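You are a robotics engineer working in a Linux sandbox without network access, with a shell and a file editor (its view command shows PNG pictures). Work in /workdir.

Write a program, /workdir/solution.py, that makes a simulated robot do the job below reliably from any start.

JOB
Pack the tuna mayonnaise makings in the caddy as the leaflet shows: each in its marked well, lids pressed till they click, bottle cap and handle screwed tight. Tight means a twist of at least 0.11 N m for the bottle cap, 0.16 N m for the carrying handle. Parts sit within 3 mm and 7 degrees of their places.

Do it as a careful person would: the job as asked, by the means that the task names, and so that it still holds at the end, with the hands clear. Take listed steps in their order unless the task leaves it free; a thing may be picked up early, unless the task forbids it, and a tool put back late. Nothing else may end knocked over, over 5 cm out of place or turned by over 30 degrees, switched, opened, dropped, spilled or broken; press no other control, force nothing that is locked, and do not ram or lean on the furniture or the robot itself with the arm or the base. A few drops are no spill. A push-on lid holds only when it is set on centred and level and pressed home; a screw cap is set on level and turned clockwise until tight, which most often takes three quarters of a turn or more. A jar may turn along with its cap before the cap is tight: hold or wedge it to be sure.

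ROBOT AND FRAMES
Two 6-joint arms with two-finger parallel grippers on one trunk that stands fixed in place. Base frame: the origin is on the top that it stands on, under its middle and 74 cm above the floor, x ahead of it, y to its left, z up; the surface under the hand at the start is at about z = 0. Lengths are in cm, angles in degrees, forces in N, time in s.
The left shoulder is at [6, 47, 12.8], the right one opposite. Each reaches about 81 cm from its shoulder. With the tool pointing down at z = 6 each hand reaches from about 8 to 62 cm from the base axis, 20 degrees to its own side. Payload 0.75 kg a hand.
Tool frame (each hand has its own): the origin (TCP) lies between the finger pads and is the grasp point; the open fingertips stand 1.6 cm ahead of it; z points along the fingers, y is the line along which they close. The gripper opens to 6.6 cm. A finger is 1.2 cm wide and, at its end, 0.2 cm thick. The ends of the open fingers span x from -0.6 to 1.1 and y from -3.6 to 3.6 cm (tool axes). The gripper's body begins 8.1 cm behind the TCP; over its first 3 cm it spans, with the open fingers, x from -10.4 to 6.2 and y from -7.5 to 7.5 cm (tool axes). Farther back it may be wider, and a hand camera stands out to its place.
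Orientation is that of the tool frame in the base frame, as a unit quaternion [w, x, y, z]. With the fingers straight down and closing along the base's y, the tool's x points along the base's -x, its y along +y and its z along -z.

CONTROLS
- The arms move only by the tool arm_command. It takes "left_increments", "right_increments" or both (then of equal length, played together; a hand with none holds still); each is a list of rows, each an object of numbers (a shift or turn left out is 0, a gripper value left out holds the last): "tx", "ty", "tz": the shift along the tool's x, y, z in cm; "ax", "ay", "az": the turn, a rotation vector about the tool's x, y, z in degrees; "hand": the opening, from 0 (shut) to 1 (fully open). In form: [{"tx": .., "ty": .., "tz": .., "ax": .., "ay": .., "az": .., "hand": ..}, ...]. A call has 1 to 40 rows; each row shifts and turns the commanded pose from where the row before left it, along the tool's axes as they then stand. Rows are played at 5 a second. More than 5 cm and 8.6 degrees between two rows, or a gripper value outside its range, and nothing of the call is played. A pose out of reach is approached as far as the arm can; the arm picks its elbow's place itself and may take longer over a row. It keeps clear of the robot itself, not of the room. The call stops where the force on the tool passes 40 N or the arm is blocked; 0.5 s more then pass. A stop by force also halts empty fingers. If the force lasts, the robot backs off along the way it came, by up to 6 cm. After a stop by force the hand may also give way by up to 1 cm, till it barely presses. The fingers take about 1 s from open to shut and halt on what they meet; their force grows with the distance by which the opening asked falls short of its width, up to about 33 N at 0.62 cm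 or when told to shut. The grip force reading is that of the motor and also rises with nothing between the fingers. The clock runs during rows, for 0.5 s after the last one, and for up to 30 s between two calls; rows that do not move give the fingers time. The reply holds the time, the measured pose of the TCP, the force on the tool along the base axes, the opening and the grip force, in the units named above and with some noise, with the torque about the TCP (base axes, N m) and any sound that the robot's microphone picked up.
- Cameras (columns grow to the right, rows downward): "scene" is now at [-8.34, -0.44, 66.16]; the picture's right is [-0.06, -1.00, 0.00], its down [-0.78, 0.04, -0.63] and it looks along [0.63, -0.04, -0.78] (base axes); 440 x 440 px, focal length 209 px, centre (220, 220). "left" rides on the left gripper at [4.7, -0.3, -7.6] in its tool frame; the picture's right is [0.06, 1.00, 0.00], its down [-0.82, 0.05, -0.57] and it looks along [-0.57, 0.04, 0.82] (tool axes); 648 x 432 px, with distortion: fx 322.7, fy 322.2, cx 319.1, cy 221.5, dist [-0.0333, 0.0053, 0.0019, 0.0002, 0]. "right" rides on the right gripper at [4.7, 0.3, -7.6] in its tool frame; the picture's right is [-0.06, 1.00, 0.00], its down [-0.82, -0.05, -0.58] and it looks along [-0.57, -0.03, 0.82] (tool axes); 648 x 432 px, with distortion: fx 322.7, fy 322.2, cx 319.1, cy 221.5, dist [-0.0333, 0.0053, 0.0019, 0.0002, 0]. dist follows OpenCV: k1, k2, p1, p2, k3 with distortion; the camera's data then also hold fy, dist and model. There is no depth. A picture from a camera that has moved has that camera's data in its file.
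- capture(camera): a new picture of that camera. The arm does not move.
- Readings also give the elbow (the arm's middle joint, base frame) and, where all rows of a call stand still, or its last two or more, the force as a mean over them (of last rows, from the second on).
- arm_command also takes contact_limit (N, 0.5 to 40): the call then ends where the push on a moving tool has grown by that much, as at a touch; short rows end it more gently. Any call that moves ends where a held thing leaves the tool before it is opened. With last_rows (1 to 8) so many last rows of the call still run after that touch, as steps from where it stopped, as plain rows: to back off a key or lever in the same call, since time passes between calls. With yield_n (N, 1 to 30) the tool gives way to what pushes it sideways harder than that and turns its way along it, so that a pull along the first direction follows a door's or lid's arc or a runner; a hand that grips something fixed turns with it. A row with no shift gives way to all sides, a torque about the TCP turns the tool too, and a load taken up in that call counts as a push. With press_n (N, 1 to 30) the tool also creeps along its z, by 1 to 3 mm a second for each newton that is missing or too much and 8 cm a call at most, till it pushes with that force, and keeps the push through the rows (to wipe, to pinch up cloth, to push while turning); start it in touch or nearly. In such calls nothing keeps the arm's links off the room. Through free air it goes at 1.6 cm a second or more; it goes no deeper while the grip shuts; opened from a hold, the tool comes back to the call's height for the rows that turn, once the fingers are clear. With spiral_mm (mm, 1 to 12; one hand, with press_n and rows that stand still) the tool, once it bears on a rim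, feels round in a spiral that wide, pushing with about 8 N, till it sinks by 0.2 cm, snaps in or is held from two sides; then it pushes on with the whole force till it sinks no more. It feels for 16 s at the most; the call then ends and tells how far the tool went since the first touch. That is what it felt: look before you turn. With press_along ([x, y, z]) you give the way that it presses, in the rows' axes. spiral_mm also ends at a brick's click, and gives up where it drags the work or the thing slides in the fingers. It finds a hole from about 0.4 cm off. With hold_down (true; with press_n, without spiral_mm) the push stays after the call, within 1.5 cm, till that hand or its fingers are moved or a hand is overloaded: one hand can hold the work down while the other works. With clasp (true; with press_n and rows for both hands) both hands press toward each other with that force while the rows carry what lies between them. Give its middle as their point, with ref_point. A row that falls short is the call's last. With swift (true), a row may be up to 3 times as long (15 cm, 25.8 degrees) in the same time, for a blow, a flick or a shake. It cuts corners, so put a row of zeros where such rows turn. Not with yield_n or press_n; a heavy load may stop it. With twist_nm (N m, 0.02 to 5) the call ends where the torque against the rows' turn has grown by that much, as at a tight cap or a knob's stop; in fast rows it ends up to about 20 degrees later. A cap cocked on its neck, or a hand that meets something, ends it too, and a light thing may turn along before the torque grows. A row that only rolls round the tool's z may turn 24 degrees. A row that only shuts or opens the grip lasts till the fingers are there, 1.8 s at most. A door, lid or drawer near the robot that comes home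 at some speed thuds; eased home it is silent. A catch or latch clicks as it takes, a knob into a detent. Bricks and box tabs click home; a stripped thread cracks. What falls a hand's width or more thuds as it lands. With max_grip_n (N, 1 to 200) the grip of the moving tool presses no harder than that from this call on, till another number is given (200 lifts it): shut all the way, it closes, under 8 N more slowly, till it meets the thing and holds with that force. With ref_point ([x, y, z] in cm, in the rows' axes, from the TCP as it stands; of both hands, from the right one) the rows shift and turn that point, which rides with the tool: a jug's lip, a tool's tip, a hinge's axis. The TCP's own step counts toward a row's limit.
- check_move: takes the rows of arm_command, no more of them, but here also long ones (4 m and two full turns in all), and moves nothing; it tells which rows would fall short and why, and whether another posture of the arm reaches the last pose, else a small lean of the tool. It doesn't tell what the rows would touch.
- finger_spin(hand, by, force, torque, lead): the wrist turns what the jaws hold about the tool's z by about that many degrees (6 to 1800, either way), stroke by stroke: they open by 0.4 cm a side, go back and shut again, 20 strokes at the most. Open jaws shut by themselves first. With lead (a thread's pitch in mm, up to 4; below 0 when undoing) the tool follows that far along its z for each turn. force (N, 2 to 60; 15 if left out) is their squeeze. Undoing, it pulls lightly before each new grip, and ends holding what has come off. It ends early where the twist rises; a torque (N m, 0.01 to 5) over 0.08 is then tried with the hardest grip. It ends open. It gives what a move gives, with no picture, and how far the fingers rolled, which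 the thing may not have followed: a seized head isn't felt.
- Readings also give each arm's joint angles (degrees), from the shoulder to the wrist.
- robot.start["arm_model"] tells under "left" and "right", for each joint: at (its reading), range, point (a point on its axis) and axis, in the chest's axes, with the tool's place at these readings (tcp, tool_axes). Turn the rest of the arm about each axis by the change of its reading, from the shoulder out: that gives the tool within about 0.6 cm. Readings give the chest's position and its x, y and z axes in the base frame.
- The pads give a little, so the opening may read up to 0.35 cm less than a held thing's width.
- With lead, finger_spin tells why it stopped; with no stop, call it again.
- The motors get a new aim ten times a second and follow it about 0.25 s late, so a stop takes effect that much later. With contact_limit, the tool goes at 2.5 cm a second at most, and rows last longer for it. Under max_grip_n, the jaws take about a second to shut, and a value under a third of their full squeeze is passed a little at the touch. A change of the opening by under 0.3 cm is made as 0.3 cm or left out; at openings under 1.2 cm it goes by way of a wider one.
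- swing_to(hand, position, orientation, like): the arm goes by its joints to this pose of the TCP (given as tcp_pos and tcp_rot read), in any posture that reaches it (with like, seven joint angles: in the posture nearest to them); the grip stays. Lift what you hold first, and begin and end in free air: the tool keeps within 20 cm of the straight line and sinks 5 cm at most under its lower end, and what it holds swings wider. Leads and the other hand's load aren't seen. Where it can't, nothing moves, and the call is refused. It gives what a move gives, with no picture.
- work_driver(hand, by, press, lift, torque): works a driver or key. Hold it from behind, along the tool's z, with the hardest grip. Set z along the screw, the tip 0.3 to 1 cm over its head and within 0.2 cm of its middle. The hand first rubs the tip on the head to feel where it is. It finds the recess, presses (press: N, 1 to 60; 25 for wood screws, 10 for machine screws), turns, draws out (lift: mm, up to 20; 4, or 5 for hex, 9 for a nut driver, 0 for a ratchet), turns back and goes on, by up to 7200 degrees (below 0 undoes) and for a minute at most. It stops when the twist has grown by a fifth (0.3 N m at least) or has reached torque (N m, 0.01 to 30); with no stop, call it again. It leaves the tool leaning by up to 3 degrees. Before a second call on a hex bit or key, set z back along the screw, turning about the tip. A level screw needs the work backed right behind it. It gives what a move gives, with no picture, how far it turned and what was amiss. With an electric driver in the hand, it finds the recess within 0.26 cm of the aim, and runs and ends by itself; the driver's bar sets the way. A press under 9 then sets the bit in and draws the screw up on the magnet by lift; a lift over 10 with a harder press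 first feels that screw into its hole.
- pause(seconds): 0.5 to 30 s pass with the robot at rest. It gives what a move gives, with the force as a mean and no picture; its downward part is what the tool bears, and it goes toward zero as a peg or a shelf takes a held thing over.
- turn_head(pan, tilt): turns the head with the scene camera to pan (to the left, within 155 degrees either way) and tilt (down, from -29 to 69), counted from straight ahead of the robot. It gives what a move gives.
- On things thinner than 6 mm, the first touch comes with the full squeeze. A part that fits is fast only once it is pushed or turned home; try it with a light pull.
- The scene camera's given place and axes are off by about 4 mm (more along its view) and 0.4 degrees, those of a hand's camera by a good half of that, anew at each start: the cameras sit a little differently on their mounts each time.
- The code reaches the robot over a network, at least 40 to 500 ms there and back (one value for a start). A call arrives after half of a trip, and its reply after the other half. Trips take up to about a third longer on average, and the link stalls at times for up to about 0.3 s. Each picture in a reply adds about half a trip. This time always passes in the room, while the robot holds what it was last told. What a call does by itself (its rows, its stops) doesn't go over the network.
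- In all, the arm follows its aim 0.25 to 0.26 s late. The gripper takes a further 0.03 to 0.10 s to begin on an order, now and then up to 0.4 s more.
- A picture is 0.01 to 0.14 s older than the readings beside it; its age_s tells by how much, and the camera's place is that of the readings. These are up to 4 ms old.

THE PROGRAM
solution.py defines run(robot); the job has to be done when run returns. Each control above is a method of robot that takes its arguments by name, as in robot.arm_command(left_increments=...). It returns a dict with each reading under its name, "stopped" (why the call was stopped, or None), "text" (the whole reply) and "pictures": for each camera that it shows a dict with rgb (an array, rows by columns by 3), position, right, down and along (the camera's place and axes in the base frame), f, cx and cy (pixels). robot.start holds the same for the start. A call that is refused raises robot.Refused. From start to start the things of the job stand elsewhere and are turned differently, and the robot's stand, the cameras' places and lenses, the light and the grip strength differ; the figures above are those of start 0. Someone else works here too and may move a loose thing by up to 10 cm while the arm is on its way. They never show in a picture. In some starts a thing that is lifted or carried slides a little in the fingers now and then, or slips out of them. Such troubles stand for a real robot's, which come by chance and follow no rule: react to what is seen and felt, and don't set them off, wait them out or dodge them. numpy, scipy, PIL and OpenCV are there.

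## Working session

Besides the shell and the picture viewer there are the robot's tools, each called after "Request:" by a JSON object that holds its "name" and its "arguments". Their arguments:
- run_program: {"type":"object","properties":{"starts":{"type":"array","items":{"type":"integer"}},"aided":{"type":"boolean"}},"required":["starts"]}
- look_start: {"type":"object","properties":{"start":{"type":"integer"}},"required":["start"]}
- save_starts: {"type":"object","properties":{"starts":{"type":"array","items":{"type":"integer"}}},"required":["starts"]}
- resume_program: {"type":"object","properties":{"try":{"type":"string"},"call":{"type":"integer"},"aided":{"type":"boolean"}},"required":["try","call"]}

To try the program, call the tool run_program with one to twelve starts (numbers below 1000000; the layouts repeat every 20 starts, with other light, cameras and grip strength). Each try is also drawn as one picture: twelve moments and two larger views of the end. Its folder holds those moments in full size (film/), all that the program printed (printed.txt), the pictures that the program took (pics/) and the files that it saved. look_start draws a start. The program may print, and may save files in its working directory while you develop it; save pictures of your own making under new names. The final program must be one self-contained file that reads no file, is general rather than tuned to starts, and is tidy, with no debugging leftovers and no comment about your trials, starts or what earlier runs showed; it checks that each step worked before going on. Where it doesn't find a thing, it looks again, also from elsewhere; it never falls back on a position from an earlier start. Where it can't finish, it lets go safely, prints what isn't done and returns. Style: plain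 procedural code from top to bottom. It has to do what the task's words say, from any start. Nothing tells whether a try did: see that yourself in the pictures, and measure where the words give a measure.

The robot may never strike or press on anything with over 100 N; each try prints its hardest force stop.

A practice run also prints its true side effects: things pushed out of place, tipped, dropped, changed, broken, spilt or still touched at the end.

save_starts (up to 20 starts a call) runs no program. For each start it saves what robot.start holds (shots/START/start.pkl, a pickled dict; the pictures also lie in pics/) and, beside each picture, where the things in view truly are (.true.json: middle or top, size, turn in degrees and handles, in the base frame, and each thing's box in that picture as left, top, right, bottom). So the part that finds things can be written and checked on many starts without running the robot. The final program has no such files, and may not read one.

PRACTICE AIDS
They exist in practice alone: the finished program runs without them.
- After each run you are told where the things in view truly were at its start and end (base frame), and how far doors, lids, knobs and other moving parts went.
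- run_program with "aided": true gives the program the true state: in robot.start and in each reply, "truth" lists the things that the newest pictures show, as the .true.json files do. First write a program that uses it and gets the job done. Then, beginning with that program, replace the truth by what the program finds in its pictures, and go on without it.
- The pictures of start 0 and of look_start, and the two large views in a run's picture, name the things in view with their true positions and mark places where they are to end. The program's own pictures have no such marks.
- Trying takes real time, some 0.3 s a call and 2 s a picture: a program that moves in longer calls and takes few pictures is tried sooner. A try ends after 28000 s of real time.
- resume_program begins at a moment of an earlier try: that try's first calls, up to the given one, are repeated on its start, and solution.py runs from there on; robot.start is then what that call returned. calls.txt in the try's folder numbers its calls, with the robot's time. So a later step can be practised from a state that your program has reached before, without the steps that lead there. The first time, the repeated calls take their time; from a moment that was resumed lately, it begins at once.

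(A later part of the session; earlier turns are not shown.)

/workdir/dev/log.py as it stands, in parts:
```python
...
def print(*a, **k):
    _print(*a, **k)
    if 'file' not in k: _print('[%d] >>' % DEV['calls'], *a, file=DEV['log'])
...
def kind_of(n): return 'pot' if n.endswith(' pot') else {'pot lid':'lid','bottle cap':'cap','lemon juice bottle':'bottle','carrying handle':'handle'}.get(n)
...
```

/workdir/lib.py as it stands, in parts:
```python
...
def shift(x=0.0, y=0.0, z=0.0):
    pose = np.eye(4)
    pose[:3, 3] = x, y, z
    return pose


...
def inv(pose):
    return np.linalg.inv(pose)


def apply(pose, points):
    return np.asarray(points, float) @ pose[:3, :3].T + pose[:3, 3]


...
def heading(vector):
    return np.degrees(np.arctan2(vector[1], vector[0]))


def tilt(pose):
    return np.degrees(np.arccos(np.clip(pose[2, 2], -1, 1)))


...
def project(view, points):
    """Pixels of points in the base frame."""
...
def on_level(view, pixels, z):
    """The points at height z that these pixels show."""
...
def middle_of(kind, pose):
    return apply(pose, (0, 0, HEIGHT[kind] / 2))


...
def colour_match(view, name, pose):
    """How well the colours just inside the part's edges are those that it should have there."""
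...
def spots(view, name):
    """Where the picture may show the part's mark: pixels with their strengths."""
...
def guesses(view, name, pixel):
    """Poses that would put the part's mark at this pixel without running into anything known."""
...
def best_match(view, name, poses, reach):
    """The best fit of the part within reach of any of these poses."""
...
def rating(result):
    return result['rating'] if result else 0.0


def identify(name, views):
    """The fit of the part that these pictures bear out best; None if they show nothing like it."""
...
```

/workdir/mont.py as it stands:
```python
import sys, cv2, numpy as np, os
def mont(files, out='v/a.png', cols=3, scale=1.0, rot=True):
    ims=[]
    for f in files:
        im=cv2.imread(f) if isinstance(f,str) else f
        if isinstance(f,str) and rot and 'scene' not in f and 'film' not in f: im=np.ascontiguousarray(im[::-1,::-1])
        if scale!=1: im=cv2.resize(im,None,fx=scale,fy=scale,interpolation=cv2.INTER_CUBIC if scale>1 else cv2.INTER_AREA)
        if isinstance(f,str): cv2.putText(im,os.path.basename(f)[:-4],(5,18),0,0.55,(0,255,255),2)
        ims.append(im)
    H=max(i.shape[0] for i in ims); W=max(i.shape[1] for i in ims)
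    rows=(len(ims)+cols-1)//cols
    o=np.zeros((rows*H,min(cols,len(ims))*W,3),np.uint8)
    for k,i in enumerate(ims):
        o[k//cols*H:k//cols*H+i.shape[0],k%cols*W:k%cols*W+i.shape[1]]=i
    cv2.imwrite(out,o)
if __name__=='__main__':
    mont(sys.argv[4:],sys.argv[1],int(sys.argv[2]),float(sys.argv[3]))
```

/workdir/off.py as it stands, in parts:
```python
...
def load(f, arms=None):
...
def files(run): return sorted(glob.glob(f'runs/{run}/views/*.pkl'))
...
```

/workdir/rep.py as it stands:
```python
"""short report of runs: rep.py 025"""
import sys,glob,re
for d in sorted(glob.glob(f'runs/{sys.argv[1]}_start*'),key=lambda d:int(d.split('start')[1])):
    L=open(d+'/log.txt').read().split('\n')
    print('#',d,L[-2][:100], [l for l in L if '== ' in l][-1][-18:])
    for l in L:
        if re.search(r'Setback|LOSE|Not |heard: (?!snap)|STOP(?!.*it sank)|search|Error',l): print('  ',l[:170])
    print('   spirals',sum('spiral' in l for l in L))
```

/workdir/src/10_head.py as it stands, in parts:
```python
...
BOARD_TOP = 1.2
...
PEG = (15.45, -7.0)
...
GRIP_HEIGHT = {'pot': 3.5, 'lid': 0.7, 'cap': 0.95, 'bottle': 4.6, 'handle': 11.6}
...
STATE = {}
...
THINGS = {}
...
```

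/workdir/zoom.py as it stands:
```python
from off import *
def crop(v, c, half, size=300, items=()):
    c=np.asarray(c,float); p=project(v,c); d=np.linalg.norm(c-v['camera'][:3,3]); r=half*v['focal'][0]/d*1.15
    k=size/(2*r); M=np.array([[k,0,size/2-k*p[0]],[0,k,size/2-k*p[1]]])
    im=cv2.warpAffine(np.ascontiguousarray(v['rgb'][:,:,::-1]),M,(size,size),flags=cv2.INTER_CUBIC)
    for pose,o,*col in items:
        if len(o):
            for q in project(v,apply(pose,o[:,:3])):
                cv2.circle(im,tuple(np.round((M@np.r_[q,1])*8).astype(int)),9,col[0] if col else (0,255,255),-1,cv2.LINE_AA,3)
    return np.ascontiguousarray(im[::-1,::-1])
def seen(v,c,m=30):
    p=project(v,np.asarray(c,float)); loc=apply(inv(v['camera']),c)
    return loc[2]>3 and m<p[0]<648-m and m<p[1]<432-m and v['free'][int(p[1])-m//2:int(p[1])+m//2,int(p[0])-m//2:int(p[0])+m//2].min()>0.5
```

Request:
{"name": "run_program", "arguments": {"starts": [82,83,85,91,92,93,94,95,96,97,98,99], "aided": true}}

```text
start 82: the program ran to its end; ended at 1061 s after 561 calls; force stops 0; side effects: none; picture: runs/035_start82/film.png
truly, at the start (base frame, cm): red tomato pot middle [32.4, 14.6, 3.6], turned 8.0 degrees; yellow tuna pot middle [45.4, -25.6, 3.6], turned -40.0 degrees; green cucumber pot middle [38.7, 33.4, 3.6], turned -77.0 degrees; purple olive pot middle [48.3, -38.3, 3.6], turned 129.0 degrees; blue mayonnaise pot middle [46.9, 13.0, 3.6], turned 162.0 degrees; lemon juice bottle middle [46.3, 28.5, 5.5], turned 168.0 degrees; pot lid middle [22.5, -33.9, 1.8], turned -95.0 degrees; pot lid middle [34.6, -30.6, 1.8], turned -161.0 degrees; pot lid middle [34.4, 22.7, 1.8], turned -179.0 degrees; pot lid middle [46.7, 1.5, 1.8], turned 127.0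 degrees; pot lid middle [22.1, -20.9, 1.8], turned 115.0 degrees; bottle cap middle [30.8, -38.3, 2.1], turned -138.0 degrees; carrying handle middle [47.8, 20.3, 2.4], turned -92.0 degrees; wooden caddy middle [31.7, -3.0, 3.4], turned -90.0 degrees; makings board middle [36.0, -3.0, 1.4], turned -90.0 degrees; caddy leaflet middle [63.0, -3.0, 13.3], turned -90.0 degrees
truly, at the end (base frame, cm): red tomato pot middle [27.5, 5.3, 4.8], turned -2.0 degrees; yellow tuna pot middle [27.5, -3.0, 4.8], turned -8.0 degrees; green cucumber pot middle [27.6, -11.5, 4.8], turned -128.0 degrees; purple olive pot middle [37.7, 5.5, 4.8], turned 176.0 degrees; blue mayonnaise pot middle [37.7, -3.2, 4.8], turned 145.0 degrees; lemon juice bottle middle [37.7, -11.6, 6.7], turned 87.0 degrees; pot lid middle [37.7, -3.2, 7.0], turned -85.0 degrees; pot lid middle [27.6, -11.5, 7.0], turned -142.0 degrees; pot lid middle [37.7, 5.5, 7.0], turned 166.0 degrees; pot lid middle [27.5, -3.0, 7.0], turned 98.0 degrees; pot lid middle [27.5, 5.3, 7.0], turned 124.0 degrees; bottle cap middle [37.7, -11.6, 10.5], turned -112.0 degrees; carrying handle middle [32.6, -7.3, 10.9], turned 109.0 degrees; small orange t-shirt middle [17.2, 71.8, 3.2], its own corners (two of the hem, then the upper outer ends) [[25.1, 72.3, 0.1], [17.9, 71.5, 0.1], [12.3, 81.7, 0.1], [22.7, 64.1, 0.1]], the middle of its top edge [8.8, 74.1, 0.5], 20% lying open; wooden caddy middle [31.8, -3.1, 3.4], turned -90.0 degrees
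The caddy is packed.

start 83: the program ran to its end; ended at 998 s after 570 calls; force stops 0; side effects: none; picture: runs/035_start83/film.png
truly, at the start (base frame, cm): red tomato pot middle [32.0, 16.0, 3.6], turned -90.0 degrees; yellow tuna pot middle [28.0, -21.3, 3.6], turned 0.0 degrees; green cucumber pot middle [37.5, 33.7, 3.6], turned 63.0 degrees; purple olive pot middle [32.5, -39.5, 3.6], turned -148.0 degrees; blue mayonnaise pot middle [48.9, 31.2, 3.6], turned -92.0 degrees; lemon juice bottle middle [46.7, 3.6, 5.5], turned -61.0 degrees; pot lid middle [40.0, -22.0, 1.8], turned -90.0 degrees; pot lid middle [42.3, -37.4, 1.8], turned -113.0 degrees; pot lid middle [34.9, 23.7, 1.8], turned 159.0 degrees; pot lid middle [53.3, 23.0, 1.2], turned 99.0 degrees; pot lid middle [33.7, -30.8, 1.8], turned 1.0 degrees; bottle cap middle [49.0, -39.7, 2.1], turned -178.0 degrees; carrying handle middle [46.0, -8.8, 2.5], turned 8.0 degrees; wooden caddy middle [31.7, -3.0, 3.4], turned -90.0 degrees; makings board middle [36.0, -3.0, 1.4], turned -90.0 degrees; caddy leaflet middle [62.6, -5.8, 13.3], turned -91.0 degrees
truly, at the end (base frame, cm): red tomato pot middle [27.7, 5.2, 4.8], turned -100.0 degrees; yellow tuna pot middle [27.5, -3.2, 4.8], turned 9.0 degrees; green cucumber pot middle [27.5, -11.8, 4.8], turned 13.0 degrees; purple olive pot middle [37.9, 5.1, 4.8], turned -110.0 degrees; blue mayonnaise pot middle [37.8, -3.4, 4.8], turned -133.0 degrees; lemon juice bottle middle [37.7, -11.9, 6.7], turned -3.0 degrees; pot lid middle [27.7, 5.2, 7.0], turned -59.0 degrees; pot lid middle [37.8, -3.4, 7.0], turned -75.0 degrees; pot lid middle [37.9, 5.1, 7.0], turned 149.0 degrees; pot lid middle [27.5, -3.2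, 7.0], turned 50.0 degrees; pot lid middle [27.5, -11.8, 7.0], turned 31.0 degrees; bottle cap middle [37.7, -11.9, 10.5], turned -135.0 degrees; carrying handle middle [32.6, -7.6, 10.9], turned 57.0 degrees; small orange t-shirt middle [17.2, 71.8, 3.2], its own corners (two of the hem, then the upper outer ends) [[25.1, 72.3, 0.1], [17.9, 71.5, 0.1], [12.3, 81.7, 0.1], [22.7, 64.1, 0.1]], the middle of its top edge [8.8, 74.1, 0.5], 20% lying open
The caddy is packed.

start 85: the program ran to its end; ended at 1138 s after 547 calls; force stops 0; side effects: none; picture: runs/035_start85/film.png
truly, at the start (base frame, cm): red tomato pot middle [29.7, 17.1, 3.6], turned -33.0 degrees; yellow tuna pot middle [22.8, -25.5, 3.6], turned 25.0 degrees; green cucumber pot middle [31.3, 29.9, 3.6], turned -15.0 degrees; purple olive pot middle [27.7, -33.5, 3.6], turned 47.0 degrees; blue mayonnaise pot middle [46.8, -10.2, 3.6], turned 122.0 degrees; lemon juice bottle middle [47.5, 20.0, 5.5], turned -90.0 degrees; pot lid middle [50.5, -33.8, 1.8], turned -174.0 degrees; pot lid middle [40.0, -27.0, 1.8], turned 114.0 degrees; pot lid middle [40.0, 20.0, 1.8], turned -90.0 degrees; pot lid middle [55.2, 20.2, 0.6], turned -42.0 degrees; pot lid middle [30.6, -44.4, 1.8], turned -52.0 degrees; bottle cap middle [49.5, -20.2, 2.1], turned -41.0 degrees; carrying handle middle [46.5, 4.5, 2.5], turned -78.0 degrees; wooden caddy middle [31.8, -8.0, 3.4], turned -90.0 degrees; makings board middle [36.0, -8.0, 1.4], turned -90.0 degrees; caddy leaflet middle [63.0, -8.0, 13.3], turned -90.0 degrees
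truly, at the end (base frame, cm): red tomato pot middle [27.6, 0.5, 4.8], turned -53.0 degrees; yellow tuna pot middle [27.5, -8.0, 4.8], turned 34.0 degrees; green cucumber pot middle [27.5, -16.6, 4.8], turned 75.0 degrees; purple olive pot middle [37.8, 0.4, 4.8], turned 78.0 degrees; blue mayonnaise pot middle [37.7, -8.2, 4.8], turned 131.0 degrees; lemon juice bottle middle [37.7, -16.6, 6.7], turned 87.0 degrees; pot lid middle [27.6, 0.5, 7.0], turned -166.0 degrees; pot lid middle [27.5, -16.6, 7.0], turned 114.0 degrees; pot lid middle [37.8, 0.4, 7.0], turned -116.0 degrees; pot lid middle [27.5, -8.0, 7.0], turned 16.0 degrees; pot lid middle [37.7, -8.2, 7.0], turned -11.0 degrees; bottle cap middle [37.7, -16.6, 10.5], turned -53.0 degrees; carrying handle middle [32.6, -12.3, 10.9], turned 30.0 degrees; small orange t-shirt middle [17.2, 66.8, 3.2], its own corners (two of the hem, then the upper outer ends) [[25.1, 67.3, 0.1], [17.9, 66.5, 0.1], [12.2, 76.7, 0.1], [22.7, 59.1, 0.1]], the middle of its top edge [8.8, 69.1, 0.5], 20% lying open; wooden caddy middle [31.8, -8.1, 3.4], turned -90.0 degrees; makings board middle [36.0, -8.0, 1.4], turned -90.0 degrees
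The caddy is packed.

start 91: the program ran to its end; ended at 1014 s after 532 calls; force stops 0; side effects: none; picture: runs/035_start91/film.png
truly, at the start (base frame, cm): red tomato pot middle [32.0, 16.0, 3.6], turned -90.0 degrees; yellow tuna pot middle [26.8, -20.0, 3.6], turned -81.0 degrees; green cucumber pot middle [34.3, 34.0, 3.6], turned -21.0 degrees; purple olive pot middle [33.1, -29.8, 3.6], turned 34.0 degrees; blue mayonnaise pot middle [55.0, 25.9, 2.4], turned 110.0 degrees; lemon juice bottle middle [48.0, 28.5, 5.5], turned 83.0 degrees; pot lid middle [43.7, -23.8, 1.8], turned -157.0 degrees; pot lid middle [36.8, -38.1, 1.8], turned 88.0 degrees; pot lid middle [33.3, 23.3, 1.8], turned -177.0 degrees; pot lid middle [45.8, 14.2, 1.8], turned -93.0 degrees; pot lid middle [24.2, -37.3, 1.8], turned 108.0 degrees; bottle cap middle [43.0, -41.0, 2.1], turned 93.0 degrees; carrying handle middle [46.0, 2.6, 2.5], turned -87.0 degrees; wooden caddy middle [31.8, -3.0, 3.4], turned -90.0 degrees; makings board middle [36.0, -3.0, 1.4], turned -90.0 degrees; caddy leaflet middle [63.0, -3.0, 13.3], turned -90.0 degrees
truly, at the end (base frame, cm): red tomato pot middle [27.5, 5.5, 4.8], turned -99.0 degrees; yellow tuna pot middle [27.6, -3.1, 4.8], turned -81.0 degrees; green cucumber pot middle [27.6, -11.7, 4.8], turned -70.0 degrees; purple olive pot middle [37.8, 5.5, 4.8], turned 63.0 degrees; blue mayonnaise pot middle [37.7, -3.2, 4.8], turned 37.0 degrees; lemon juice bottle middle [37.8, -11.6, 6.7], turned -3.0 degrees; pot lid middle [27.6, -11.7, 7.0], turned -127.0 degrees; pot lid middle [37.7, -3.2, 7.0], turned 118.0 degrees; pot lid middle [37.8, 5.5, 7.0], turned 171.0 degrees; pot lid middle [27.5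, 5.5, 7.0], turned -71.0 degrees; pot lid middle [27.6, -3.1, 7.0], turned 138.0 degrees; bottle cap middle [37.8, -11.6, 10.5], turned 133.0 degrees; carrying handle middle [32.7, -7.3, 10.9], turned 62.0 degrees; small orange t-shirt middle [17.2, 71.8, 3.2], its own corners (two of the hem, then the upper outer ends) [[25.1, 72.3, 0.1], [17.9, 71.5, 0.1], [12.2, 81.7, 0.1], [22.6, 64.1, 0.1]], the middle of its top edge [8.8, 74.1, 0.5], 20% lying open; wooden caddy middle [31.9, -3.1, 3.4], turned -90.0 degrees
The caddy is packed.

start 92: the program ran to its end; ended at 1171 s after 558 calls; force stops 0; side effects: none; picture: runs/035_start92/film.png
truly, at the start (base frame, cm): red tomato pot middle [32.0, 16.0, 3.6], turned -90.0 degrees; yellow tuna pot middle [40.2, -22.3, 3.6], turned 23.0 degrees; green cucumber pot middle [32.7, 29.1, 3.6], turned -176.0 degrees; purple olive pot middle [29.3, -27.3, 3.6], turned -58.0 degrees; blue mayonnaise pot middle [40.0, 16.0, 3.6], turned -90.0 degrees; lemon juice bottle middle [44.4, 32.2, 5.5], turned 131.0 degrees; pot lid middle [51.4, -34.2, 1.7], turned -4.0 degrees; pot lid middle [28.0, -35.8, 1.8], turned 96.0 degrees; pot lid middle [52.5, 31.5, 1.4], turned 99.0 degrees; pot lid middle [48.2, 3.6, 1.8], turned 66.0 degrees; pot lid middle [48.3, -19.5, 1.8], turned -175.0 degrees; bottle cap middle [42.7, -40.8, 2.1], turned 162.0 degrees; carrying handle middle [47.7, -5.0, 2.4], turned -116.0 degrees; wooden caddy middle [31.8, -3.0, 3.4], turned -90.0 degrees; makings board middle [36.0, -3.0, 1.4], turned -90.0 degrees; caddy leaflet middle [63.0, -3.0, 13.3], turned -90.0 degrees
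truly, at the end (base frame, cm): red tomato pot middle [27.5, 5.3, 4.8], turned -100.0 degrees; yellow tuna pot middle [27.4, -3.0, 4.8], turned 43.0 degrees; green cucumber pot middle [27.4, -11.6, 4.8], turned 144.0 degrees; purple olive pot middle [37.8, 5.5, 4.8], turned -39.0 degrees; blue mayonnaise pot middle [37.6, -3.2, 4.8], turned -110.0 degrees; lemon juice bottle middle [37.6, -11.7, 6.7], turned 178.0 degrees; pot lid middle [27.5, 5.3, 7.0], turned 56.0 degrees; pot lid middle [27.4, -11.6, 7.0], turned 126.0 degrees; pot lid middle [37.8, 5.5, 7.0], turned 70.0 degrees; pot lid middle [27.4, -3.0, 7.0], turned 46.0 degrees; pot lid middle [37.6, -3.2, 7.0], turned -165.0 degrees; bottle cap middle [37.6, -11.7, 10.5], turned -160.0 degrees; carrying handle middle [32.5, -7.4, 10.9], turned 77.0 degrees; small orange t-shirt middle [17.2, 71.8, 3.2], its own corners (two of the hem, then the upper outer ends) [[25.1, 72.3, 0.1], [17.9, 71.5, 0.1], [12.2, 81.7, 0.1], [22.6, 64.1, 0.1]], the middle of its top edge [8.8, 74.1, 0.5], 20% lying open
Setback: the mayonnaise is not where it was.
The caddy is packed.

start 93: the program ran to its end; ended at 1071 s after 577 calls; force stops 0; side effects: none; picture: runs/035_start93/film.png
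truly, at the start (base frame, cm): red tomato pot middle [28.8, 15.5, 3.6], turned 72.0 degrees; yellow tuna pot middle [22.8, -32.5, 3.6], turned -70.0 degrees; green cucumber pot middle [48.2, 34.1, 3.6], turned -37.0 degrees; purple olive pot middle [22.5, -24.3, 3.6], turned 32.0 degrees; blue mayonnaise pot middle [45.6, 4.5, 3.6], turned 6.0 degrees; lemon juice bottle middle [39.5, 20.4, 5.5], turned -110.0 degrees; pot lid middle [33.9, -23.5, 1.8], turned -165.0 degrees; pot lid middle [48.6, -35.8, 1.8], turned -109.0 degrees; pot lid middle [55.6, 25.9, 0.6], turned 100.0 degrees; pot lid middle [46.8, 24.8, 1.8], turned 89.0 degrees; pot lid middle [47.7, -19.3, 1.8], turned 105.0 degrees; bottle cap middle [33.1, -37.8, 2.1], turned -53.0 degrees; carrying handle middle [47.8, -6.8, 2.5], turned -63.0 degrees; wooden caddy middle [31.8, -3.0, 3.4], turned -90.0 degrees; makings board middle [36.0, -3.0, 1.4], turned -90.0 degrees; caddy leaflet middle [63.0, -3.0, 13.3], turned -90.0 degrees
truly, at the end (base frame, cm): red tomato pot middle [27.7, 5.3, 4.8], turned 71.0 degrees; yellow tuna pot middle [27.6, -3.3, 4.8], turned -41.0 degrees; green cucumber pot middle [27.6, -11.7, 4.8], turned -86.0 degrees; purple olive pot middle [37.8, 5.2, 4.8], turned 32.0 degrees; blue mayonnaise pot middle [37.8, -3.3, 4.8], turned -15.0 degrees; lemon juice bottle middle [37.7, -11.8, 6.7], turned 177.0 degrees; pot lid middle [27.7, 5.3, 7.0], turned -136.0 degrees; pot lid middle [37.8, -3.3, 7.0], turned -110.0 degrees; pot lid middle [27.6, -3.3, 7.0], turned 140.0 degrees; pot lid middle [37.8, 5.2, 7.0], turned 50.0 degrees; pot lid middle [27.6, -11.7, 7.0], turned 71.0 degrees; bottle cap middle [37.7, -11.8, 10.5], turned -27.0 degrees; carrying handle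 middle [32.6, -7.6, 10.9], turned 150.0 degrees; small orange t-shirt middle [17.2, 71.8, 3.2], its own corners (two of the hem, then the upper outer ends) [[25.1, 72.3, 0.1], [17.9, 71.5, 0.1], [12.2, 81.7, 0.1], [22.6, 64.1, 0.1]], the middle of its top edge [8.8, 74.1, 0.5], 20% lying open; wooden caddy middle [31.8, -3.3, 3.4], turned -91.0 degrees
Setback: the mayonnaise is not where it was.
The caddy is packed.

start 94: the program ran to its end; ended at 1011 s after 535 calls; force stops 0; side effects: none; picture: runs/035_start94/film.png
truly, at the start (base frame, cm): red tomato pot middle [28.7, 20.8, 3.6], turned 151.0 degrees; yellow tuna pot middle [23.0, -27.6, 3.6], turned 14.0 degrees; green cucumber pot middle [33.8, 32.5, 3.6], turned 27.0 degrees; purple olive pot middle [44.4, -39.9, 3.6], turned -105.0 degrees; blue mayonnaise pot middle [40.3, 17.5, 3.6], turned 138.0 degrees; lemon juice bottle middle [57.7, 28.2, 2.1], turned 94.0 degrees; pot lid middle [50.8, -30.1, 1.8], turned -20.0 degrees; pot lid middle [31.5, -20.8, 1.8], turned -19.0 degrees; pot lid middle [40.0, 25.0, 1.8], turned -90.0 degrees; pot lid middle [46.1, -5.2, 1.8], turned 170.0 degrees; pot lid middle [47.8, -22.0, 1.8], turned -90.0 degrees; bottle cap middle [35.6, -35.4, 2.1], turned 120.0 degrees; carrying handle middle [48.8, 7.1, 2.5], turned 18.0 degrees; wooden caddy middle [31.7, -3.0, 3.4], turned -90.0 degrees; makings board middle [36.0, -3.0, 1.4], turned -90.0 degrees; caddy leaflet middle [63.0, -3.0, 13.3], turned -90.0 degrees
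truly, at the end (base frame, cm): red tomato pot middle [27.5, 5.4, 4.8], turned 142.0 degrees; yellow tuna pot middle [27.4, -3.1, 4.8], turned 25.0 degrees; green cucumber pot middle [27.5, -11.5, 4.8], turned -14.0 degrees; purple olive pot middle [37.7, 5.5, 4.8], turned -54.0 degrees; blue mayonnaise pot middle [37.6, -3.1, 4.8], turned 118.0 degrees; lemon juice bottle middle [37.6, -11.6, 6.7], turned 87.0 degrees; pot lid middle [27.5, 5.4, 7.0], turned 49.0 degrees; pot lid middle [37.6, -3.1, 7.0], turned -39.0 degrees; pot lid middle [37.7, 5.5, 7.0], turned -110.0 degrees; pot lid middle [27.4, -3.1, 7.0], turned 71.0 degrees; pot lid middle [27.5, -11.5, 7.0], turned -63.0 degrees; bottle cap middle [37.6, -11.6, 10.5], turned 147.0 degrees; carrying handle middle [32.5, -7.3, 10.9], turned 44.0 degrees; small orange t-shirt middle [17.2, 71.8, 3.2], its own corners (two of the hem, then the upper outer ends) [[25.1, 72.3, 0.1], [17.9, 71.5, 0.1], [12.3, 81.7, 0.1], [22.7, 64.1, 0.1]], the middle of its top edge [8.8, 74.1, 0.5], 20% lying open
Setback: the tuna is not where it was.
The caddy is packed.

start 95: the program ran to its end; ended at 1766 s after 757 calls; force stops 0; side effects: none; picture: runs/035_start95/film.png
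truly, at the start (base frame, cm): red tomato pot middle [37.0, 34.9, 3.6], turned 6.0 degrees; yellow tuna pot middle [24.0, -30.4, 3.6], turned -172.0 degrees; green cucumber pot middle [31.8, 18.4, 3.6], turned -73.0 degrees; purple olive pot middle [26.7, -21.4, 3.6], turned -132.0 degrees; blue mayonnaise pot middle [47.3, 2.2, 3.6], turned 74.0 degrees; lemon juice bottle middle [50.1, 31.8, 5.5], turned -139.0 degrees; pot lid middle [35.5, -21.2, 1.8], turned 124.0 degrees; pot lid middle [30.0, -40.7, 1.8], turned -63.0 degrees; pot lid middle [40.0, 25.0, 1.8], turned -90.0 degrees; pot lid middle [43.8, 15.1, 1.8], turned 159.0 degrees; pot lid middle [48.1, -24.6, 1.8], turned 56.0 degrees; bottle cap middle [31.9, -31.8, 2.1], turned 95.0 degrees; carrying handle middle [47.2, -10.0, 7.7], turned -90.0 degrees; wooden caddy middle [31.7, -3.0, 3.4], turned -90.0 degrees; makings board middle [36.0, -3.0, 1.4], turned -90.0 degrees; caddy leaflet middle [63.0, -3.0, 13.3], turned -90.0 degrees
truly, at the end (base frame, cm): red tomato pot middle [27.5, 5.5, 4.8], turned -43.0 degrees; yellow tuna pot middle [27.4, -3.1, 4.8], turned -152.0 degrees; green cucumber pot middle [27.5, -11.5, 4.8], turned 36.0 degrees; purple olive pot middle [37.8, 5.6, 4.8], turned -123.0 degrees; blue mayonnaise pot middle [37.7, -2.9, 4.8], turned 65.0 degrees; lemon juice bottle middle [37.7, -11.6, 6.7], turned -91.0 degrees; pot lid middle [37.7, -2.9, 7.0], turned 105.0 degrees; pot lid middle [27.4, -3.1, 7.0], turned 17.0 degrees; pot lid middle [37.8, 5.6, 7.0], turned -110.0 degrees; pot lid middle [27.5, 5.5, 7.0], turned 170.0 degrees; pot lid middle [27.5, -11.5, 7.0], turned 75.0 degrees; bottle cap middle [37.7, -11.6, 10.5], turned 115.0 degrees; carrying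 handle middle [47.2, -10.0, 7.7], turned -90.0 degrees; wooden caddy middle [31.8, -3.0, 3.4], turned -90.0 degrees
Setback: the cucumber is not where it was.
Setback: the handle is not where it was.
Setback: the handle is not where it was.
Setback: the handle is not where it was.
Setback: the handle is not where it was.
Setback: the handle is not where it was.
Setback: the handle is not where it was.
Setback: the handle is not where it was.
Setback: the handle is not where it was.
Not done: the handle on its stud.

start 96: the program ran to its end; ended at 850 s after 444 calls; force stops 0; side effects: none; picture: runs/035_start96/film.png
truly, at the start (base frame, cm): red tomato pot middle [29.5, 16.9, 3.6], turned -145.0 degrees; yellow tuna pot middle [29.4, -22.9, 3.6], turned 64.0 degrees; green cucumber pot middle [31.6, 30.4, 3.6], turned 129.0 degrees; purple olive pot middle [39.8, -30.3, 3.6], turned -1.0 degrees; blue mayonnaise pot middle [47.8, 2.5, 3.6], turned 166.0 degrees; lemon juice bottle middle [53.9, 26.6, 4.3], turned -176.0 degrees; pot lid middle [47.4, -39.4, 1.8], turned -94.0 degrees; pot lid middle [47.3, -30.0, 1.8], turned -8.0 degrees; pot lid middle [41.7, 24.7, 1.8], turned -109.0 degrees; pot lid middle [41.7, 14.8, 1.8], turned -179.0 degrees; pot lid middle [38.9, -39.2, 1.8], turned -47.0 degrees; bottle cap middle [46.8, -17.1, 2.1], turned 10.0 degrees; carrying handle middle [50.1, 12.2, 2.3], turned -27.0 degrees; wooden caddy middle [31.8, -3.0, 3.4], turned -90.0 degrees; makings board middle [36.0, -3.0, 1.4], turned -90.0 degrees; caddy leaflet middle [63.0, -3.0, 13.3], turned -90.0 degrees
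truly, at the end (base frame, cm): red tomato pot middle [27.5, 5.6, 4.8], turned -156.0 degrees; yellow tuna pot middle [27.5, -3.1, 4.8], turned 73.0 degrees; green cucumber pot middle [27.5, -11.4, 4.8], turned 88.0 degrees; purple olive pot middle [37.7, 5.5, 4.8], turned 30.0 degrees; blue mayonnaise pot middle [37.8, -2.9, 4.8], turned 155.0 degrees; lemon juice bottle middle [37.8, -11.5, 6.7], turned 88.0 degrees; pot lid middle [27.5, -11.4, 7.0], turned -43.0 degrees; pot lid middle [37.8, -2.9, 7.0], turned 19.0 degrees; pot lid middle [37.7, 5.5, 7.0], turned -130.0 degrees; pot lid middle [27.5, 5.6, 7.0], turned -169.0 degrees; pot lid middle [27.5, -3.1, 7.0], turned 13.0 degrees; bottle cap middle [37.8, -11.5, 10.5], turned 18.0 degrees; carrying handle middle [50.1, 12.2, 2.2], turned -27.0 degrees; small orange t-shirt middle [17.2, 71.8, 3.2], its own corners (two of the hem, then the upper outer ends) [[25.1, 72.3, 0.1], [17.9, 71.5, 0.1], [12.2, 81.7, 0.1], [22.6, 64.1, 0.1]], the middle of its top edge [8.8, 74.1, 0.5], 20% lying open
Setback: no hand can get at the handle.
Setback: no hand can get at the handle.
Setback: no hand can get at the handle.
Setback: no hand can get at the handle.
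Setback: no hand can get at the handle.
Setback: no hand can get at the handle.
Setback: no hand can get at the handle.
Setback: no hand can get at the handle.
Not done: the handle on its stud.

start 97: the program ran to its end; ended at 1037 s after 530 calls; force stops 0; side effects: none; picture: runs/035_start97/film.png
truly, at the start (base frame, cm): red tomato pot middle [46.1, 28.3, 3.6], turned -121.0 degrees; yellow tuna pot middle [25.3, -38.1, 3.6], turned -161.0 degrees; green cucumber pot middle [28.2, 10.1, 3.6], turned 85.0 degrees; purple olive pot middle [22.5, -26.0, 3.6], turned 60.0 degrees; blue mayonnaise pot middle [47.2, 17.6, 3.6], turned -94.0 degrees; lemon juice bottle middle [47.8, -6.4, 5.5], turned -100.0 degrees; pot lid middle [40.0, -27.0, 1.8], turned -90.0 degrees; pot lid middle [40.8, -39.2, 1.8], turned 93.0 degrees; pot lid middle [37.1, 21.8, 1.8], turned 101.0 degrees; pot lid middle [47.8, 8.5, 1.8], turned -91.0 degrees; pot lid middle [47.8, -27.0, 1.8], turned -90.0 degrees; bottle cap middle [30.8, -25.1, 2.1], turned 57.0 degrees; carrying handle middle [38.8, 12.1, 2.5], turned -11.0 degrees; wooden caddy middle [31.8, -8.0, 3.4], turned -90.0 degrees; makings board middle [36.0, -8.0, 1.4], turned -90.0 degrees; caddy leaflet middle [63.0, -8.0, 13.3], turned -90.0 degrees
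truly, at the end (base frame, cm): red tomato pot middle [27.6, 0.4, 4.8], turned -150.0 degrees; yellow tuna pot middle [27.5, -8.0, 4.8], turned -122.0 degrees; green cucumber pot middle [27.5, -16.6, 4.8], turned 64.0 degrees; purple olive pot middle [37.7, 0.5, 4.8], turned 71.0 degrees; blue mayonnaise pot middle [37.7, -8.2, 4.8], turned -115.0 degrees; lemon juice bottle middle [37.7, -16.6, 6.7], turned 178.0 degrees; pot lid middle [27.6, 0.4, 7.0], turned -71.0 degrees; pot lid middle [27.5, -16.6, 7.0], turned 142.0 degrees; pot lid middle [37.7, 0.5, 7.0], turned 81.0 degrees; pot lid middle [27.5, -8.0, 7.0], turned -123.0 degrees; pot lid middle [37.7, -8.2, 7.0], turned -99.0 degrees; bottle cap middle [37.7, -16.6, 10.5], turned 15.0 degrees; carrying handle middle [32.6, -12.3, 10.9], turned 116.0 degrees; small orange t-shirt middle [17.2, 66.8, 3.2], its own corners (two of the hem, then the upper outer ends) [[25.1, 67.3, 0.1], [17.9, 66.5, 0.1], [12.2, 76.7, 0.1], [22.7, 59.1, 0.1]], the middle of its top edge [8.8, 69.1, 0.5], 20% lying open; wooden caddy middle [31.7, -8.1, 3.4], turned -90.0 degrees; makings board middle [36.0, -8.0, 1.4], turned -90.0 degrees
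The caddy is packed.

start 98: the program ran to its end; ended at 1115 s after 522 calls; force stops 0; side effects: none; picture: runs/035_start98/film.png
truly, at the start (base frame, cm): red tomato pot middle [29.0, 14.7, 3.6], turned -145.0 degrees; yellow tuna pot middle [22.8, -29.4, 3.6], turned -48.0 degrees; green cucumber pot middle [32.5, 22.7, 3.6], turned -69.0 degrees; purple olive pot middle [24.3, -21.3, 3.6], turned -41.0 degrees; blue mayonnaise pot middle [40.3, 17.5, 3.6], turned 71.0 degrees; lemon juice bottle middle [37.6, 31.3, 5.5], turned -89.0 degrees; pot lid middle [47.9, -38.5, 1.8], turned -60.0 degrees; pot lid middle [48.0, -13.3, 1.8], turned 170.0 degrees; pot lid middle [45.5, 27.7, 1.8], turned 23.0 degrees; pot lid middle [46.0, 7.0, 1.8], turned 86.0 degrees; pot lid middle [35.3, -36.9, 1.8], turned 159.0 degrees; bottle cap middle [43.2, -30.9, 2.1], turned 172.0 degrees; carrying handle middle [46.4, -1.0, 2.5], turned -119.0 degrees; wooden caddy middle [31.8, -3.0, 3.4], turned -90.0 degrees; makings board middle [36.0, -3.0, 1.4], turned -90.0 degrees; caddy leaflet middle [63.0, -3.0, 13.3], turned -90.0 degrees
truly, at the end (base frame, cm): red tomato pot middle [27.6, 5.5, 4.8], turned -145.0 degrees; yellow tuna pot middle [27.5, -3.0, 4.8], turned -39.0 degrees; green cucumber pot middle [27.5, -11.6, 4.8], turned -99.0 degrees; purple olive pot middle [37.8, 5.3, 4.8], turned -32.0 degrees; blue mayonnaise pot middle [37.7, -3.2, 4.8], turned 51.0 degrees; lemon juice bottle middle [37.7, -11.6, 6.7], turned 88.0 degrees; pot lid middle [37.7, -3.2, 7.0], turned -21.0 degrees; pot lid middle [27.5, -3.0, 7.0], turned 171.0 degrees; pot lid middle [37.8, 5.3, 7.0], turned -9.0 degrees; pot lid middle [27.6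, 5.5, 7.0], turned 42.0 degrees; pot lid middle [27.5, -11.6, 7.0], turned -159.0 degrees; bottle cap middle [37.7, -11.6, 10.5], turned -160.0 degrees; carrying handle middle [32.6, -7.3, 10.9], turned 106.0 degrees; small orange t-shirt middle [17.2, 71.8, 3.2], its own corners (two of the hem, then the upper outer ends) [[25.1, 72.3, 0.1], [17.9, 71.5, 0.1], [12.2, 81.7, 0.1], [22.6, 64.1, 0.1]], the middle of its top edge [8.8, 74.1, 0.5], 20% lying open; wooden caddy middle [31.8, -3.1, 3.4], turned -90.0 degrees
The caddy is packed.

start 99: the program ran to its end; ended at 1182 s after 565 calls; force stops 0; side effects: none; picture: runs/035_start99/film.png
truly, at the start (base frame, cm): red tomato pot middle [44.7, 28.6, 3.6], turned -32.0 degrees; yellow tuna pot middle [22.0, -27.0, 3.6], turned 124.0 degrees; green cucumber pot middle [29.4, 26.4, 3.6], turned 67.0 degrees; purple olive pot middle [26.6, -43.3, 3.6], turned 157.0 degrees; blue mayonnaise pot middle [45.9, 10.5, 3.6], turned -71.0 degrees; lemon juice bottle middle [55.2, 25.9, 4.3], turned 94.0 degrees; pot lid middle [40.9, -34.2, 1.8], turned 94.0 degrees; pot lid middle [48.8, -43.6, 1.8], turned 97.0 degrees; pot lid middle [46.9, 18.0, 1.8], turned -88.0 degrees; pot lid middle [48.1, 0.7, 1.8], turned 66.0 degrees; pot lid middle [36.2, -43.3, 1.8], turned 78.0 degrees; bottle cap middle [29.3, -34.0, 2.1], turned -163.0 degrees; carrying handle middle [48.2, -9.8, 2.4], turned -42.0 degrees; wooden caddy middle [31.7, -8.0, 3.4], turned -90.0 degrees; makings board middle [36.0, -8.0, 1.4], turned -90.0 degrees; caddy leaflet middle [63.3, -9.5, 13.3], turned -90.0 degrees
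truly, at the end (base frame, cm): red tomato pot middle [27.6, 0.6, 4.8], turned -72.0 degrees; yellow tuna pot middle [27.5, -7.9, 4.8], turned 135.0 degrees; green cucumber pot middle [27.5, -16.5, 4.8], turned 34.0 degrees; purple olive pot middle [37.7, 0.5, 4.8], turned -149.0 degrees; blue mayonnaise pot middle [37.8, -8.0, 4.8], turned -88.0 degrees; lemon juice bottle middle [37.6, -16.6, 6.7], turned -3.0 degrees; pot lid middle [27.5, -16.5, 7.0], turned 119.0 degrees; pot lid middle [27.6, 0.6, 7.0], turned 167.0 degrees; pot lid middle [37.7, 0.5, 7.0], turned -109.0 degrees; pot lid middle [27.5, -7.9, 7.0], turned 35.0 degrees; pot lid middle [37.8, -8.0, 7.0], turned 118.0 degrees; bottle cap middle [37.6, -16.6, 10.5], turned -151.0 degrees; carrying handle middle [32.6, -12.3, 10.9], turned -174.0 degrees; small orange t-shirt middle [17.2, 66.8, 3.2], its own corners (two of the hem, then the upper outer ends) [[25.1, 67.3, 0.1], [17.9, 66.5, 0.1], [12.3, 76.7, 0.1], [22.7, 59.1, 0.1]], the middle of its top edge [8.8, 69.1, 0.5], 20% lying open; wooden caddy middle [31.8, -8.0, 3.4], turned -91.0 degrees; makings board middle [36.1, -7.9, 1.4], turned -90.0 degrees
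Setback: the bottle is not where it was.
Setback: the handle is not where it was.
The caddy is packed.
```

```bash
cd /workdir; cat /tmp/ev5.txt | tail -12 | cut -c1-150; python3 rep.py 035 | grep -v "Setback: the handle is\|no hand can" | cut -c1-150 | awk 'NR<=60'; grep -n "handle" runs/035_start95/log.txt | head -24 | cut -c1-150; grep "handle" runs/035_start96/log.txt | head | cut -c1-150
```

```text
034_start69:0395 left bottle 75/0.65 err [ 0.04 -0.13 -0.3 ] tilt 1.0 true 0 before 1.4 dz -0.52
034_start70:0100 right olive 42/0.63 err [ 0.66  0.04 -0.37] tilt 0.7 true 1 before 1.5 dz -0.44
034_start70:0102 right olive 42/0.78 err [ 0.25  0.52 -0.44] tilt 4.0 true 3 before 1.7 dz 0.33
034_start70:0104 right olive 23/0.74 err [ 0.29  0.47 -0.47] tilt 0.5 true 2 before 0.7 dz -0.01
034_start71:0186 right tuna 29/0.83 err [ 0.18  0.21 -0.35] tilt 2.1 true 1 before 0.4 dz -0.29
034_start77:0120 right olive 26/0.90 err [ 0.24  0.29 -0.43] tilt 0.7 true 3 before 0.6 dz 0.01
034_start77:0396 right bottle 81/0.59 err [ 0.    0.01 -0.04] tilt 1.1 true 2 before 1.5 dz -0.45
pot 185 median [0.06 0.06 0.09 0.56 0.83] p95 [0.27 0.29 0.32 1.73 0.97] min share 0.58
lid 182 median [0.05 0.04 0.05 0.31 0.8 ] p95 [0.27 0.11 0.14 0.82 0.93] min share 0.54
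bottle 45 median [0.05 0.05 0.15 0.45 0.67] p95 [0.19 0.19 0.32 1.01 0.73] min share 0.54
cap 34 median [0.04 0.04 0.07 0.33 0.97] p95 [0.26 0.15 0.16 1.44 1.  ] min share 0.79
handle 62 median [0.07 0.1  0.12 0.74 0.71] p95 [0.3  0.25 0.29 2.58 0.92] min share 0.49
# runs/035_start82 [561] >> The caddy is packed. away cpu 52 t 1052
   spirals 1
# runs/035_start83 [570] >> The caddy is packed. _away cpu 52 t 990
   spirals 0
# runs/035_start85 [547] >> The caddy is packed. away cpu 48 t 1129
   spirals 0
# runs/035_start91 [532] >> The caddy is packed. away cpu 61 t 1005
   [62] search handle
   spirals 0
# runs/035_start92 [558] >> The caddy is packed. away cpu 57 t 1162
   [62] search handle
   [68] LOSE 10/0.10/0.03 mayonnaise true [45.8, 13.9, 3.6] t0 | err [-5.95  2.13  0.08] tilt 0.2
   [68] >> Setback: the mayonnaise is not where it was.
   spirals 0
# runs/035_start93 [577] >> The caddy is packed. away cpu 57 t 1062
   [62] search tuna
   [82] LOSE 12/0.12/0.03 mayonnaise true [47.5, 8.4, 3.6] t0 | err [-1.96 -3.8  -0.17] tilt 0.0
   [82] >> Setback: the mayonnaise is not where it was.
   spirals 2
# runs/035_start94 [535] >> The caddy is packed. away cpu 47 t 1000
   [153] LOSE 10/0.10/0.03 tuna true [25.3, -22.7, 3.6] t0 | err [-2.43 -4.91  0.08] tilt 0.2
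   [153] >> Setback: the tuna is not where it was.
   spirals 0
# runs/035_start95 [757] >> Not done: the handle on its stud. way cpu 286 t 1759
   [62] search handle
   [145] LOSE 12/0.13/0.04 cucumber true [28.5, 23.5, 3.6] t0 | err [ 3.53 -5.15 -0.26] tilt 0.1
   [145] >> Setback: the cucumber is not where it was.
   [148] search cucumber
   [466] LOSE 27/0.28/0.23 handle true [47.2, -10.0, 7.7] t0 | err [-6.56 45.06 -5.1 ] tilt 88.6
   [469] search handle
   [506] LOSE 21/0.23/0.04 handle true [47.2, -10.0, 7.7] t0 | err [ 1.84 -1.51 -5.28] tilt 86.1
   [509] search handle
   [538] LOSE 6/0.07/0.07 handle true [47.2, -10.0, 7.7] t0 | err [ 1.54 -1.25 -5.29] tilt 85.4
   [541] search handle
   [568] LOSE 17/0.13/0.09 handle true [47.2, -10.0, 7.7] t0 | err [ 1.8  -1.47 -5.24] tilt 85.6
   [571] search handle
   [601] LOSE 10/0.12/0.02 handle true [47.2, -10.0, 7.7] t0 | err [ 1.72 -1.4  -5.23] tilt 85.4
   [604] search handle
   [692] LOSE 25/0.25/0.03 handle true [47.2, -10.0, 7.7] t0 | err [ 1.8  -1.51 -5.26] tilt 85.4
   [695] search handle
   [724] LOSE 2/0.02/0.02 handle true [47.2, -10.0, 7.7] t0 | err [ 1.66 -1.34 -5.3 ] tilt 85.2
   [727] search handle
   [756] LOSE 24/0.18/0.17 handle true [47.2, -10.0, 7.7] t0 | err [ 1.83 -1.48 -5.27] tilt 85.5
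   [757] >> Not done: the handle on its stud.
   spirals 0
# runs/035_start96 [444] >> Not done: the handle on its stud. _away cpu 78 t 838
   [444] >> Not done: the handle on its stud.
   spirals 0
# runs/035_start97 [530] >> The caddy is packed. away cpu 50 t 1028
   spirals 0
# runs/035_start98 [522] >> The caddy is packed. away cpu 46 t 1106
   spirals 1
# runs/035_start99 [565] >> The caddy is packed. away cpu 59 t 1173
   [367] LOSE 66/0.39/0.39 bottle true [55.2, 25.9, 4.3] t0 | err [-0.09 -0.06  0.13] tilt 0.6
   [367] >> Setback: the bottle is not where it was.
   [370] search bottle
   [457] LOSE 30/0.29/0.29 handle true [49.4, -8.9, 2.3] t84 | err [-1.08 -0.99  0.07] tilt 85.7
   spirals 0
15:[62] identify handle 12 0.44 [ 56.79 -18.49   1.17]
28:[62] survey handle unknown
29:[62] search handle
30:[65] identify handle 1 0.42 [ 48.86 -17.01   1.37]
31:[67] identify handle 1 0.31 [48.37 12.06  2.49]
32:[69] identify handle 1 0.30 [42.15  4.42  2.49]
33:[71] identify handle 1 0.34 [48.11 31.26  2.49]
34:[73] identify handle 1 0.25 [41.3  36.67  1.19]
35:[75] identify handle 1 0.04 [46.55 32.36  2.48]
36:[77] identify handle 1 0.23 [35.41  1.28 10.72]
37:[79] identify handle 1 0.42 [ 21.   -12.66   2.51]
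38:[81] identify handle 1 0.58 [40.29 35.32  2.6 ]
39:[81] found handle true [47.2, -10.0, 7.7] t0 | err [-6.56 45.06 -5.1 ] tilt 88.6
236:[461] == screw_on handle stud cpu 65 t 832
237:[461] pick left handle lean 90
238:[466] LOSE 27/0.28/0.23 handle true [47.2, -10.0, 7.7] t0 | err [-6.56 45.06 -5.1 ] tilt 88.6
239:[466] identify handle 1 0.33 [23.97 30.53  2.63]
240:[466] >> Setback: the handle is not where it was.
242:[469] search handle
243:[471] identify handle 1 0.41 [47.84 31.05  2.53]
244:[473] identify handle 1 0.36 [48.61 31.02  1.25]
245:[475] identify handle 1 0.05 [23.67 65.89  1.25]
246:[477] identify handle 1 0.21 [48.6  29.32  2.48]
247:[479] identify handle 1 0.17 [37.72 11.22  5.46]
[62] identify handle 12 0.84 [50.87 14.29  1.21]
[62] survey handle true [50.1, 12.2, 2.3] t88 | err [ 0.89  2.19 -1.09] tilt 87.3
[434] == screw_on handle stud cpu 43 t 791
[434] >> Setback: no hand can get at the handle.
[437] >> Setback: no hand can get at the handle.
[438] >> Setback: no hand can get at the handle.
[439] >> Setback: no hand can get at the handle.
[440] >> Setback: no hand can get at the handle.
[441] >> Setback: no hand can get at the handle.
[442] >> Setback: no hand can get at the handle.
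```

```bash
cd /workdir && cat > z5.py <<'EOF'
"""z5.py run name lo hi: crops of all views in the call range where the true part is seen"""
from zoom import *
import sys
run,name,lo,hi=sys.argv[1],sys.argv[2],int(sys.argv[3]),int(sys.argv[4]); ims=[]
for f in files(run):
    n=int(f[-8:-4])
    if not lo<=n<=hi: continue
    v=load(f)
    if not v['hand'] or not v['truth']: continue
    k=THINGS[name]['kind']
    for t in v['truth']:
        if kind_of(t['name'])==k and (k!='pot' or name in t['name']):
            c=apply(STATE['table']@inv(shift(31.75,-3 if abs(STATE['table'][1,3]+3)<2.5 else -8,0)),t['centre'])
            p=project(v,c)
            if 0<p[0]<648 and 0<p[1]<432:
                im=crop(v,c,9 if k=='handle' else 5,260); cv2.putText(im,str(n),(5,18),0,.6,(0,255,255),2); ims.append(im)
mont(ims[:15],cols=5)
EOF
python3 z5.py 035_start95 handle 36 81
```

```text
(no output)
```

View /workdir/v/a.png

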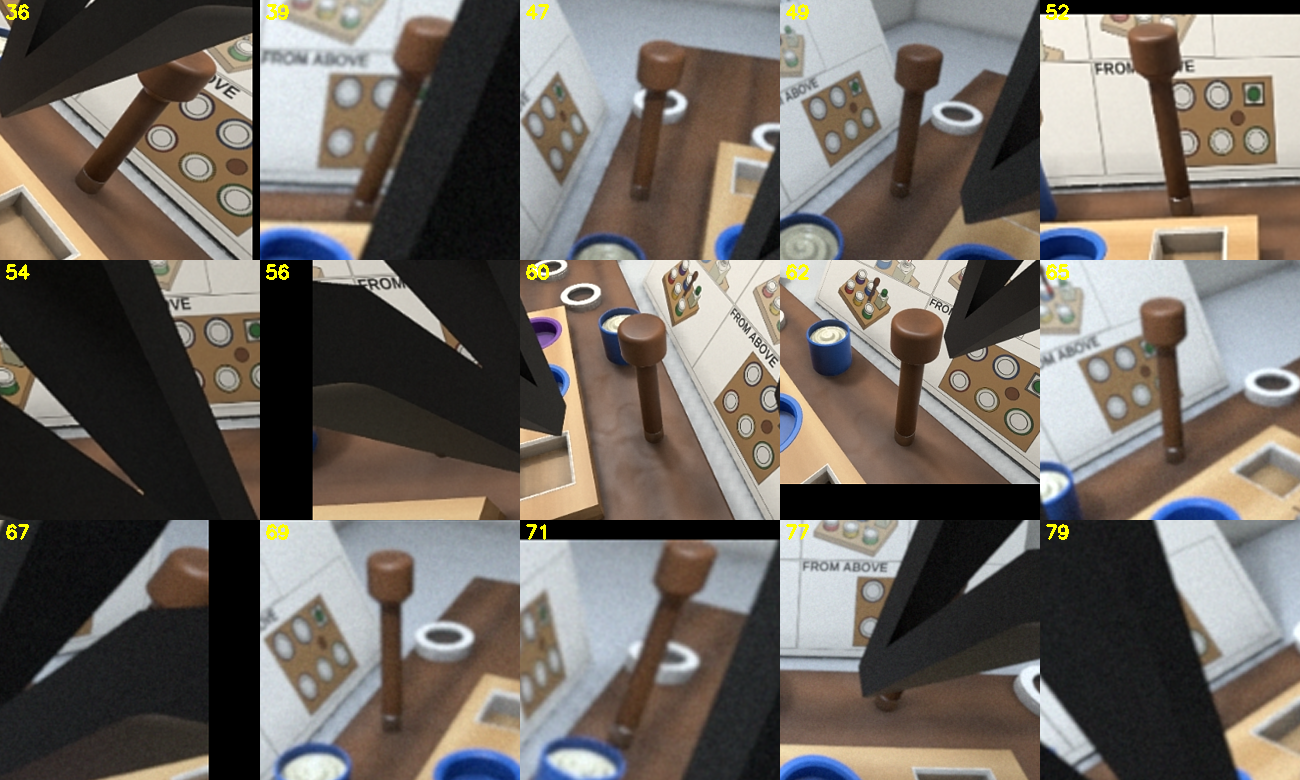

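```bash
cd /workdir && cat > d8.py <<'EOF'
from off import *
name='handle'
for n in (47,49,52,60,62,65,69,71):
    v=load(f'runs/035_start95/views/{n:04d}.pkl')
    P=STATE['table']@shift(*PEG,BOARD_TOP)
    r=best_match(v,name,[P],1.0)
    px=project(v,apply(P,(0,0,GRIP_HEIGHT['handle'])))
    S=spots(v,name); near=sorted((round(np.linalg.norm(p-px)),round(float(s),2)) for s,p in S)[:2]
    print(n,r and (r['agree'],round(r['share'],2),round(r['rating'],2),round(colour_match(v,name,r['pose']),2),r['pose'][:3,3]-P[:3,3]),near,len(S),len(guesses(v,name,px)), on_level(v,px,2.8))
v=None
print()
views=[load(f) for f in files('035_start96') if 36<int(f[-8:-4])<=62]
for v in views:
    r=identify(name,[v])
    if rating(r)>0.3: print(v['file'][-8:],r['agree'],round(r['rating'],2),middle_of(name,r['pose']),tilt(r['pose']).round(),heading(r['pose'][:2,2]).round())
EOF
python3 d8.py; python3 z5.py 035_start96 handle 36 62
```

```text
47 (120, np.float64(0.9), np.float64(0.49), np.float32(0.3), array([-0.07,  0.16, -0.09])) [(31, 0.77), (48, 0.46)] 21 52 [[ 49.23 -31.18   2.8 ]]
49 (121, np.float64(0.9), np.float64(0.38), np.float32(0.23), array([ 0.05,  0.04, -0.1 ])) [(22, 0.73), (32, 0.73)] 28 43 [[ 57.09 -31.93   2.8 ]]
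52 (129, np.float64(0.95), np.float64(0.16), np.float32(0.09), array([-0.23,  0.04, -0.02])) [(87, 0.24), (107, 0.48)] 13 3 [[76.54 -4.76  2.8 ]]
60 (122, np.float64(0.93), np.float64(0.12), np.float32(0.07), array([-0.09, -0.19, -0.  ])) [(13, 0.67), (14, 0.59)] 27 23 [[48.94  1.8   2.8 ]]
62 (113, np.float64(0.94), np.float64(0.17), np.float32(0.1), array([-0.1 , -0.11,  0.  ])) [(22, 0.42), (31, 0.35)] 30 1 [[56.52 -1.99  2.8 ]]
65 (125, np.float64(0.93), np.float64(0.52), np.float32(0.31), array([-0.07,  0.07, -0.09])) [(53, 0.71), (54, 0.35)] 20 2 [[ 66.29 -26.16   2.8 ]]
69 (131, np.float64(0.96), np.float64(0.66), np.float32(0.38), array([-0.2 ,  0.12, -0.15])) [(72, 0.41), (82, 0.34)] 21 46 [[ 57.86 -33.65   2.8 ]]
71 (107, np.float64(0.95), np.float64(0.76), np.float32(0.45), array([-0.27,  0.07, -0.24])) [(140, 0.69), (156, 0.8)] 9 55 [[ 51.77 -45.04   2.8 ]]

0039.pkl 43 0.32 [38.17 20.84  2.44] 85.0 -128.0
0041.pkl 78 0.92 [51.17 11.88  1.29] 87.0 66.0
0043.pkl 44 0.33 [46.99 19.64  2.36] 87.0 -30.0
0045.pkl 110 0.72 [49.75 12.11  2.39] 87.0 65.0
0047.pkl 99 0.84 [49.8  12.26  2.65] 88.0 65.0
0049.pkl 49 0.39 [ 48.64 -20.72   2.54] 86.0 92.0
0052.pkl 43 0.33 [ 38.45 -26.76   2.47] 87.0 163.0
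0054.pkl 49 0.36 [ 47.06 -31.85   2.47] 87.0 100.0
0056.pkl 36 0.43 [ 41.63 -12.39   5.35] 86.0 -174.0
0058.pkl 47 0.34 [ 49.24 -30.2    2.52] 86.0 -92.0
0060.pkl 59 0.46 [52.45 23.31  1.27] 86.0 -93.0
0062.pkl 95 0.58 [50.97 14.45  1.28] 88.0 65.0
```

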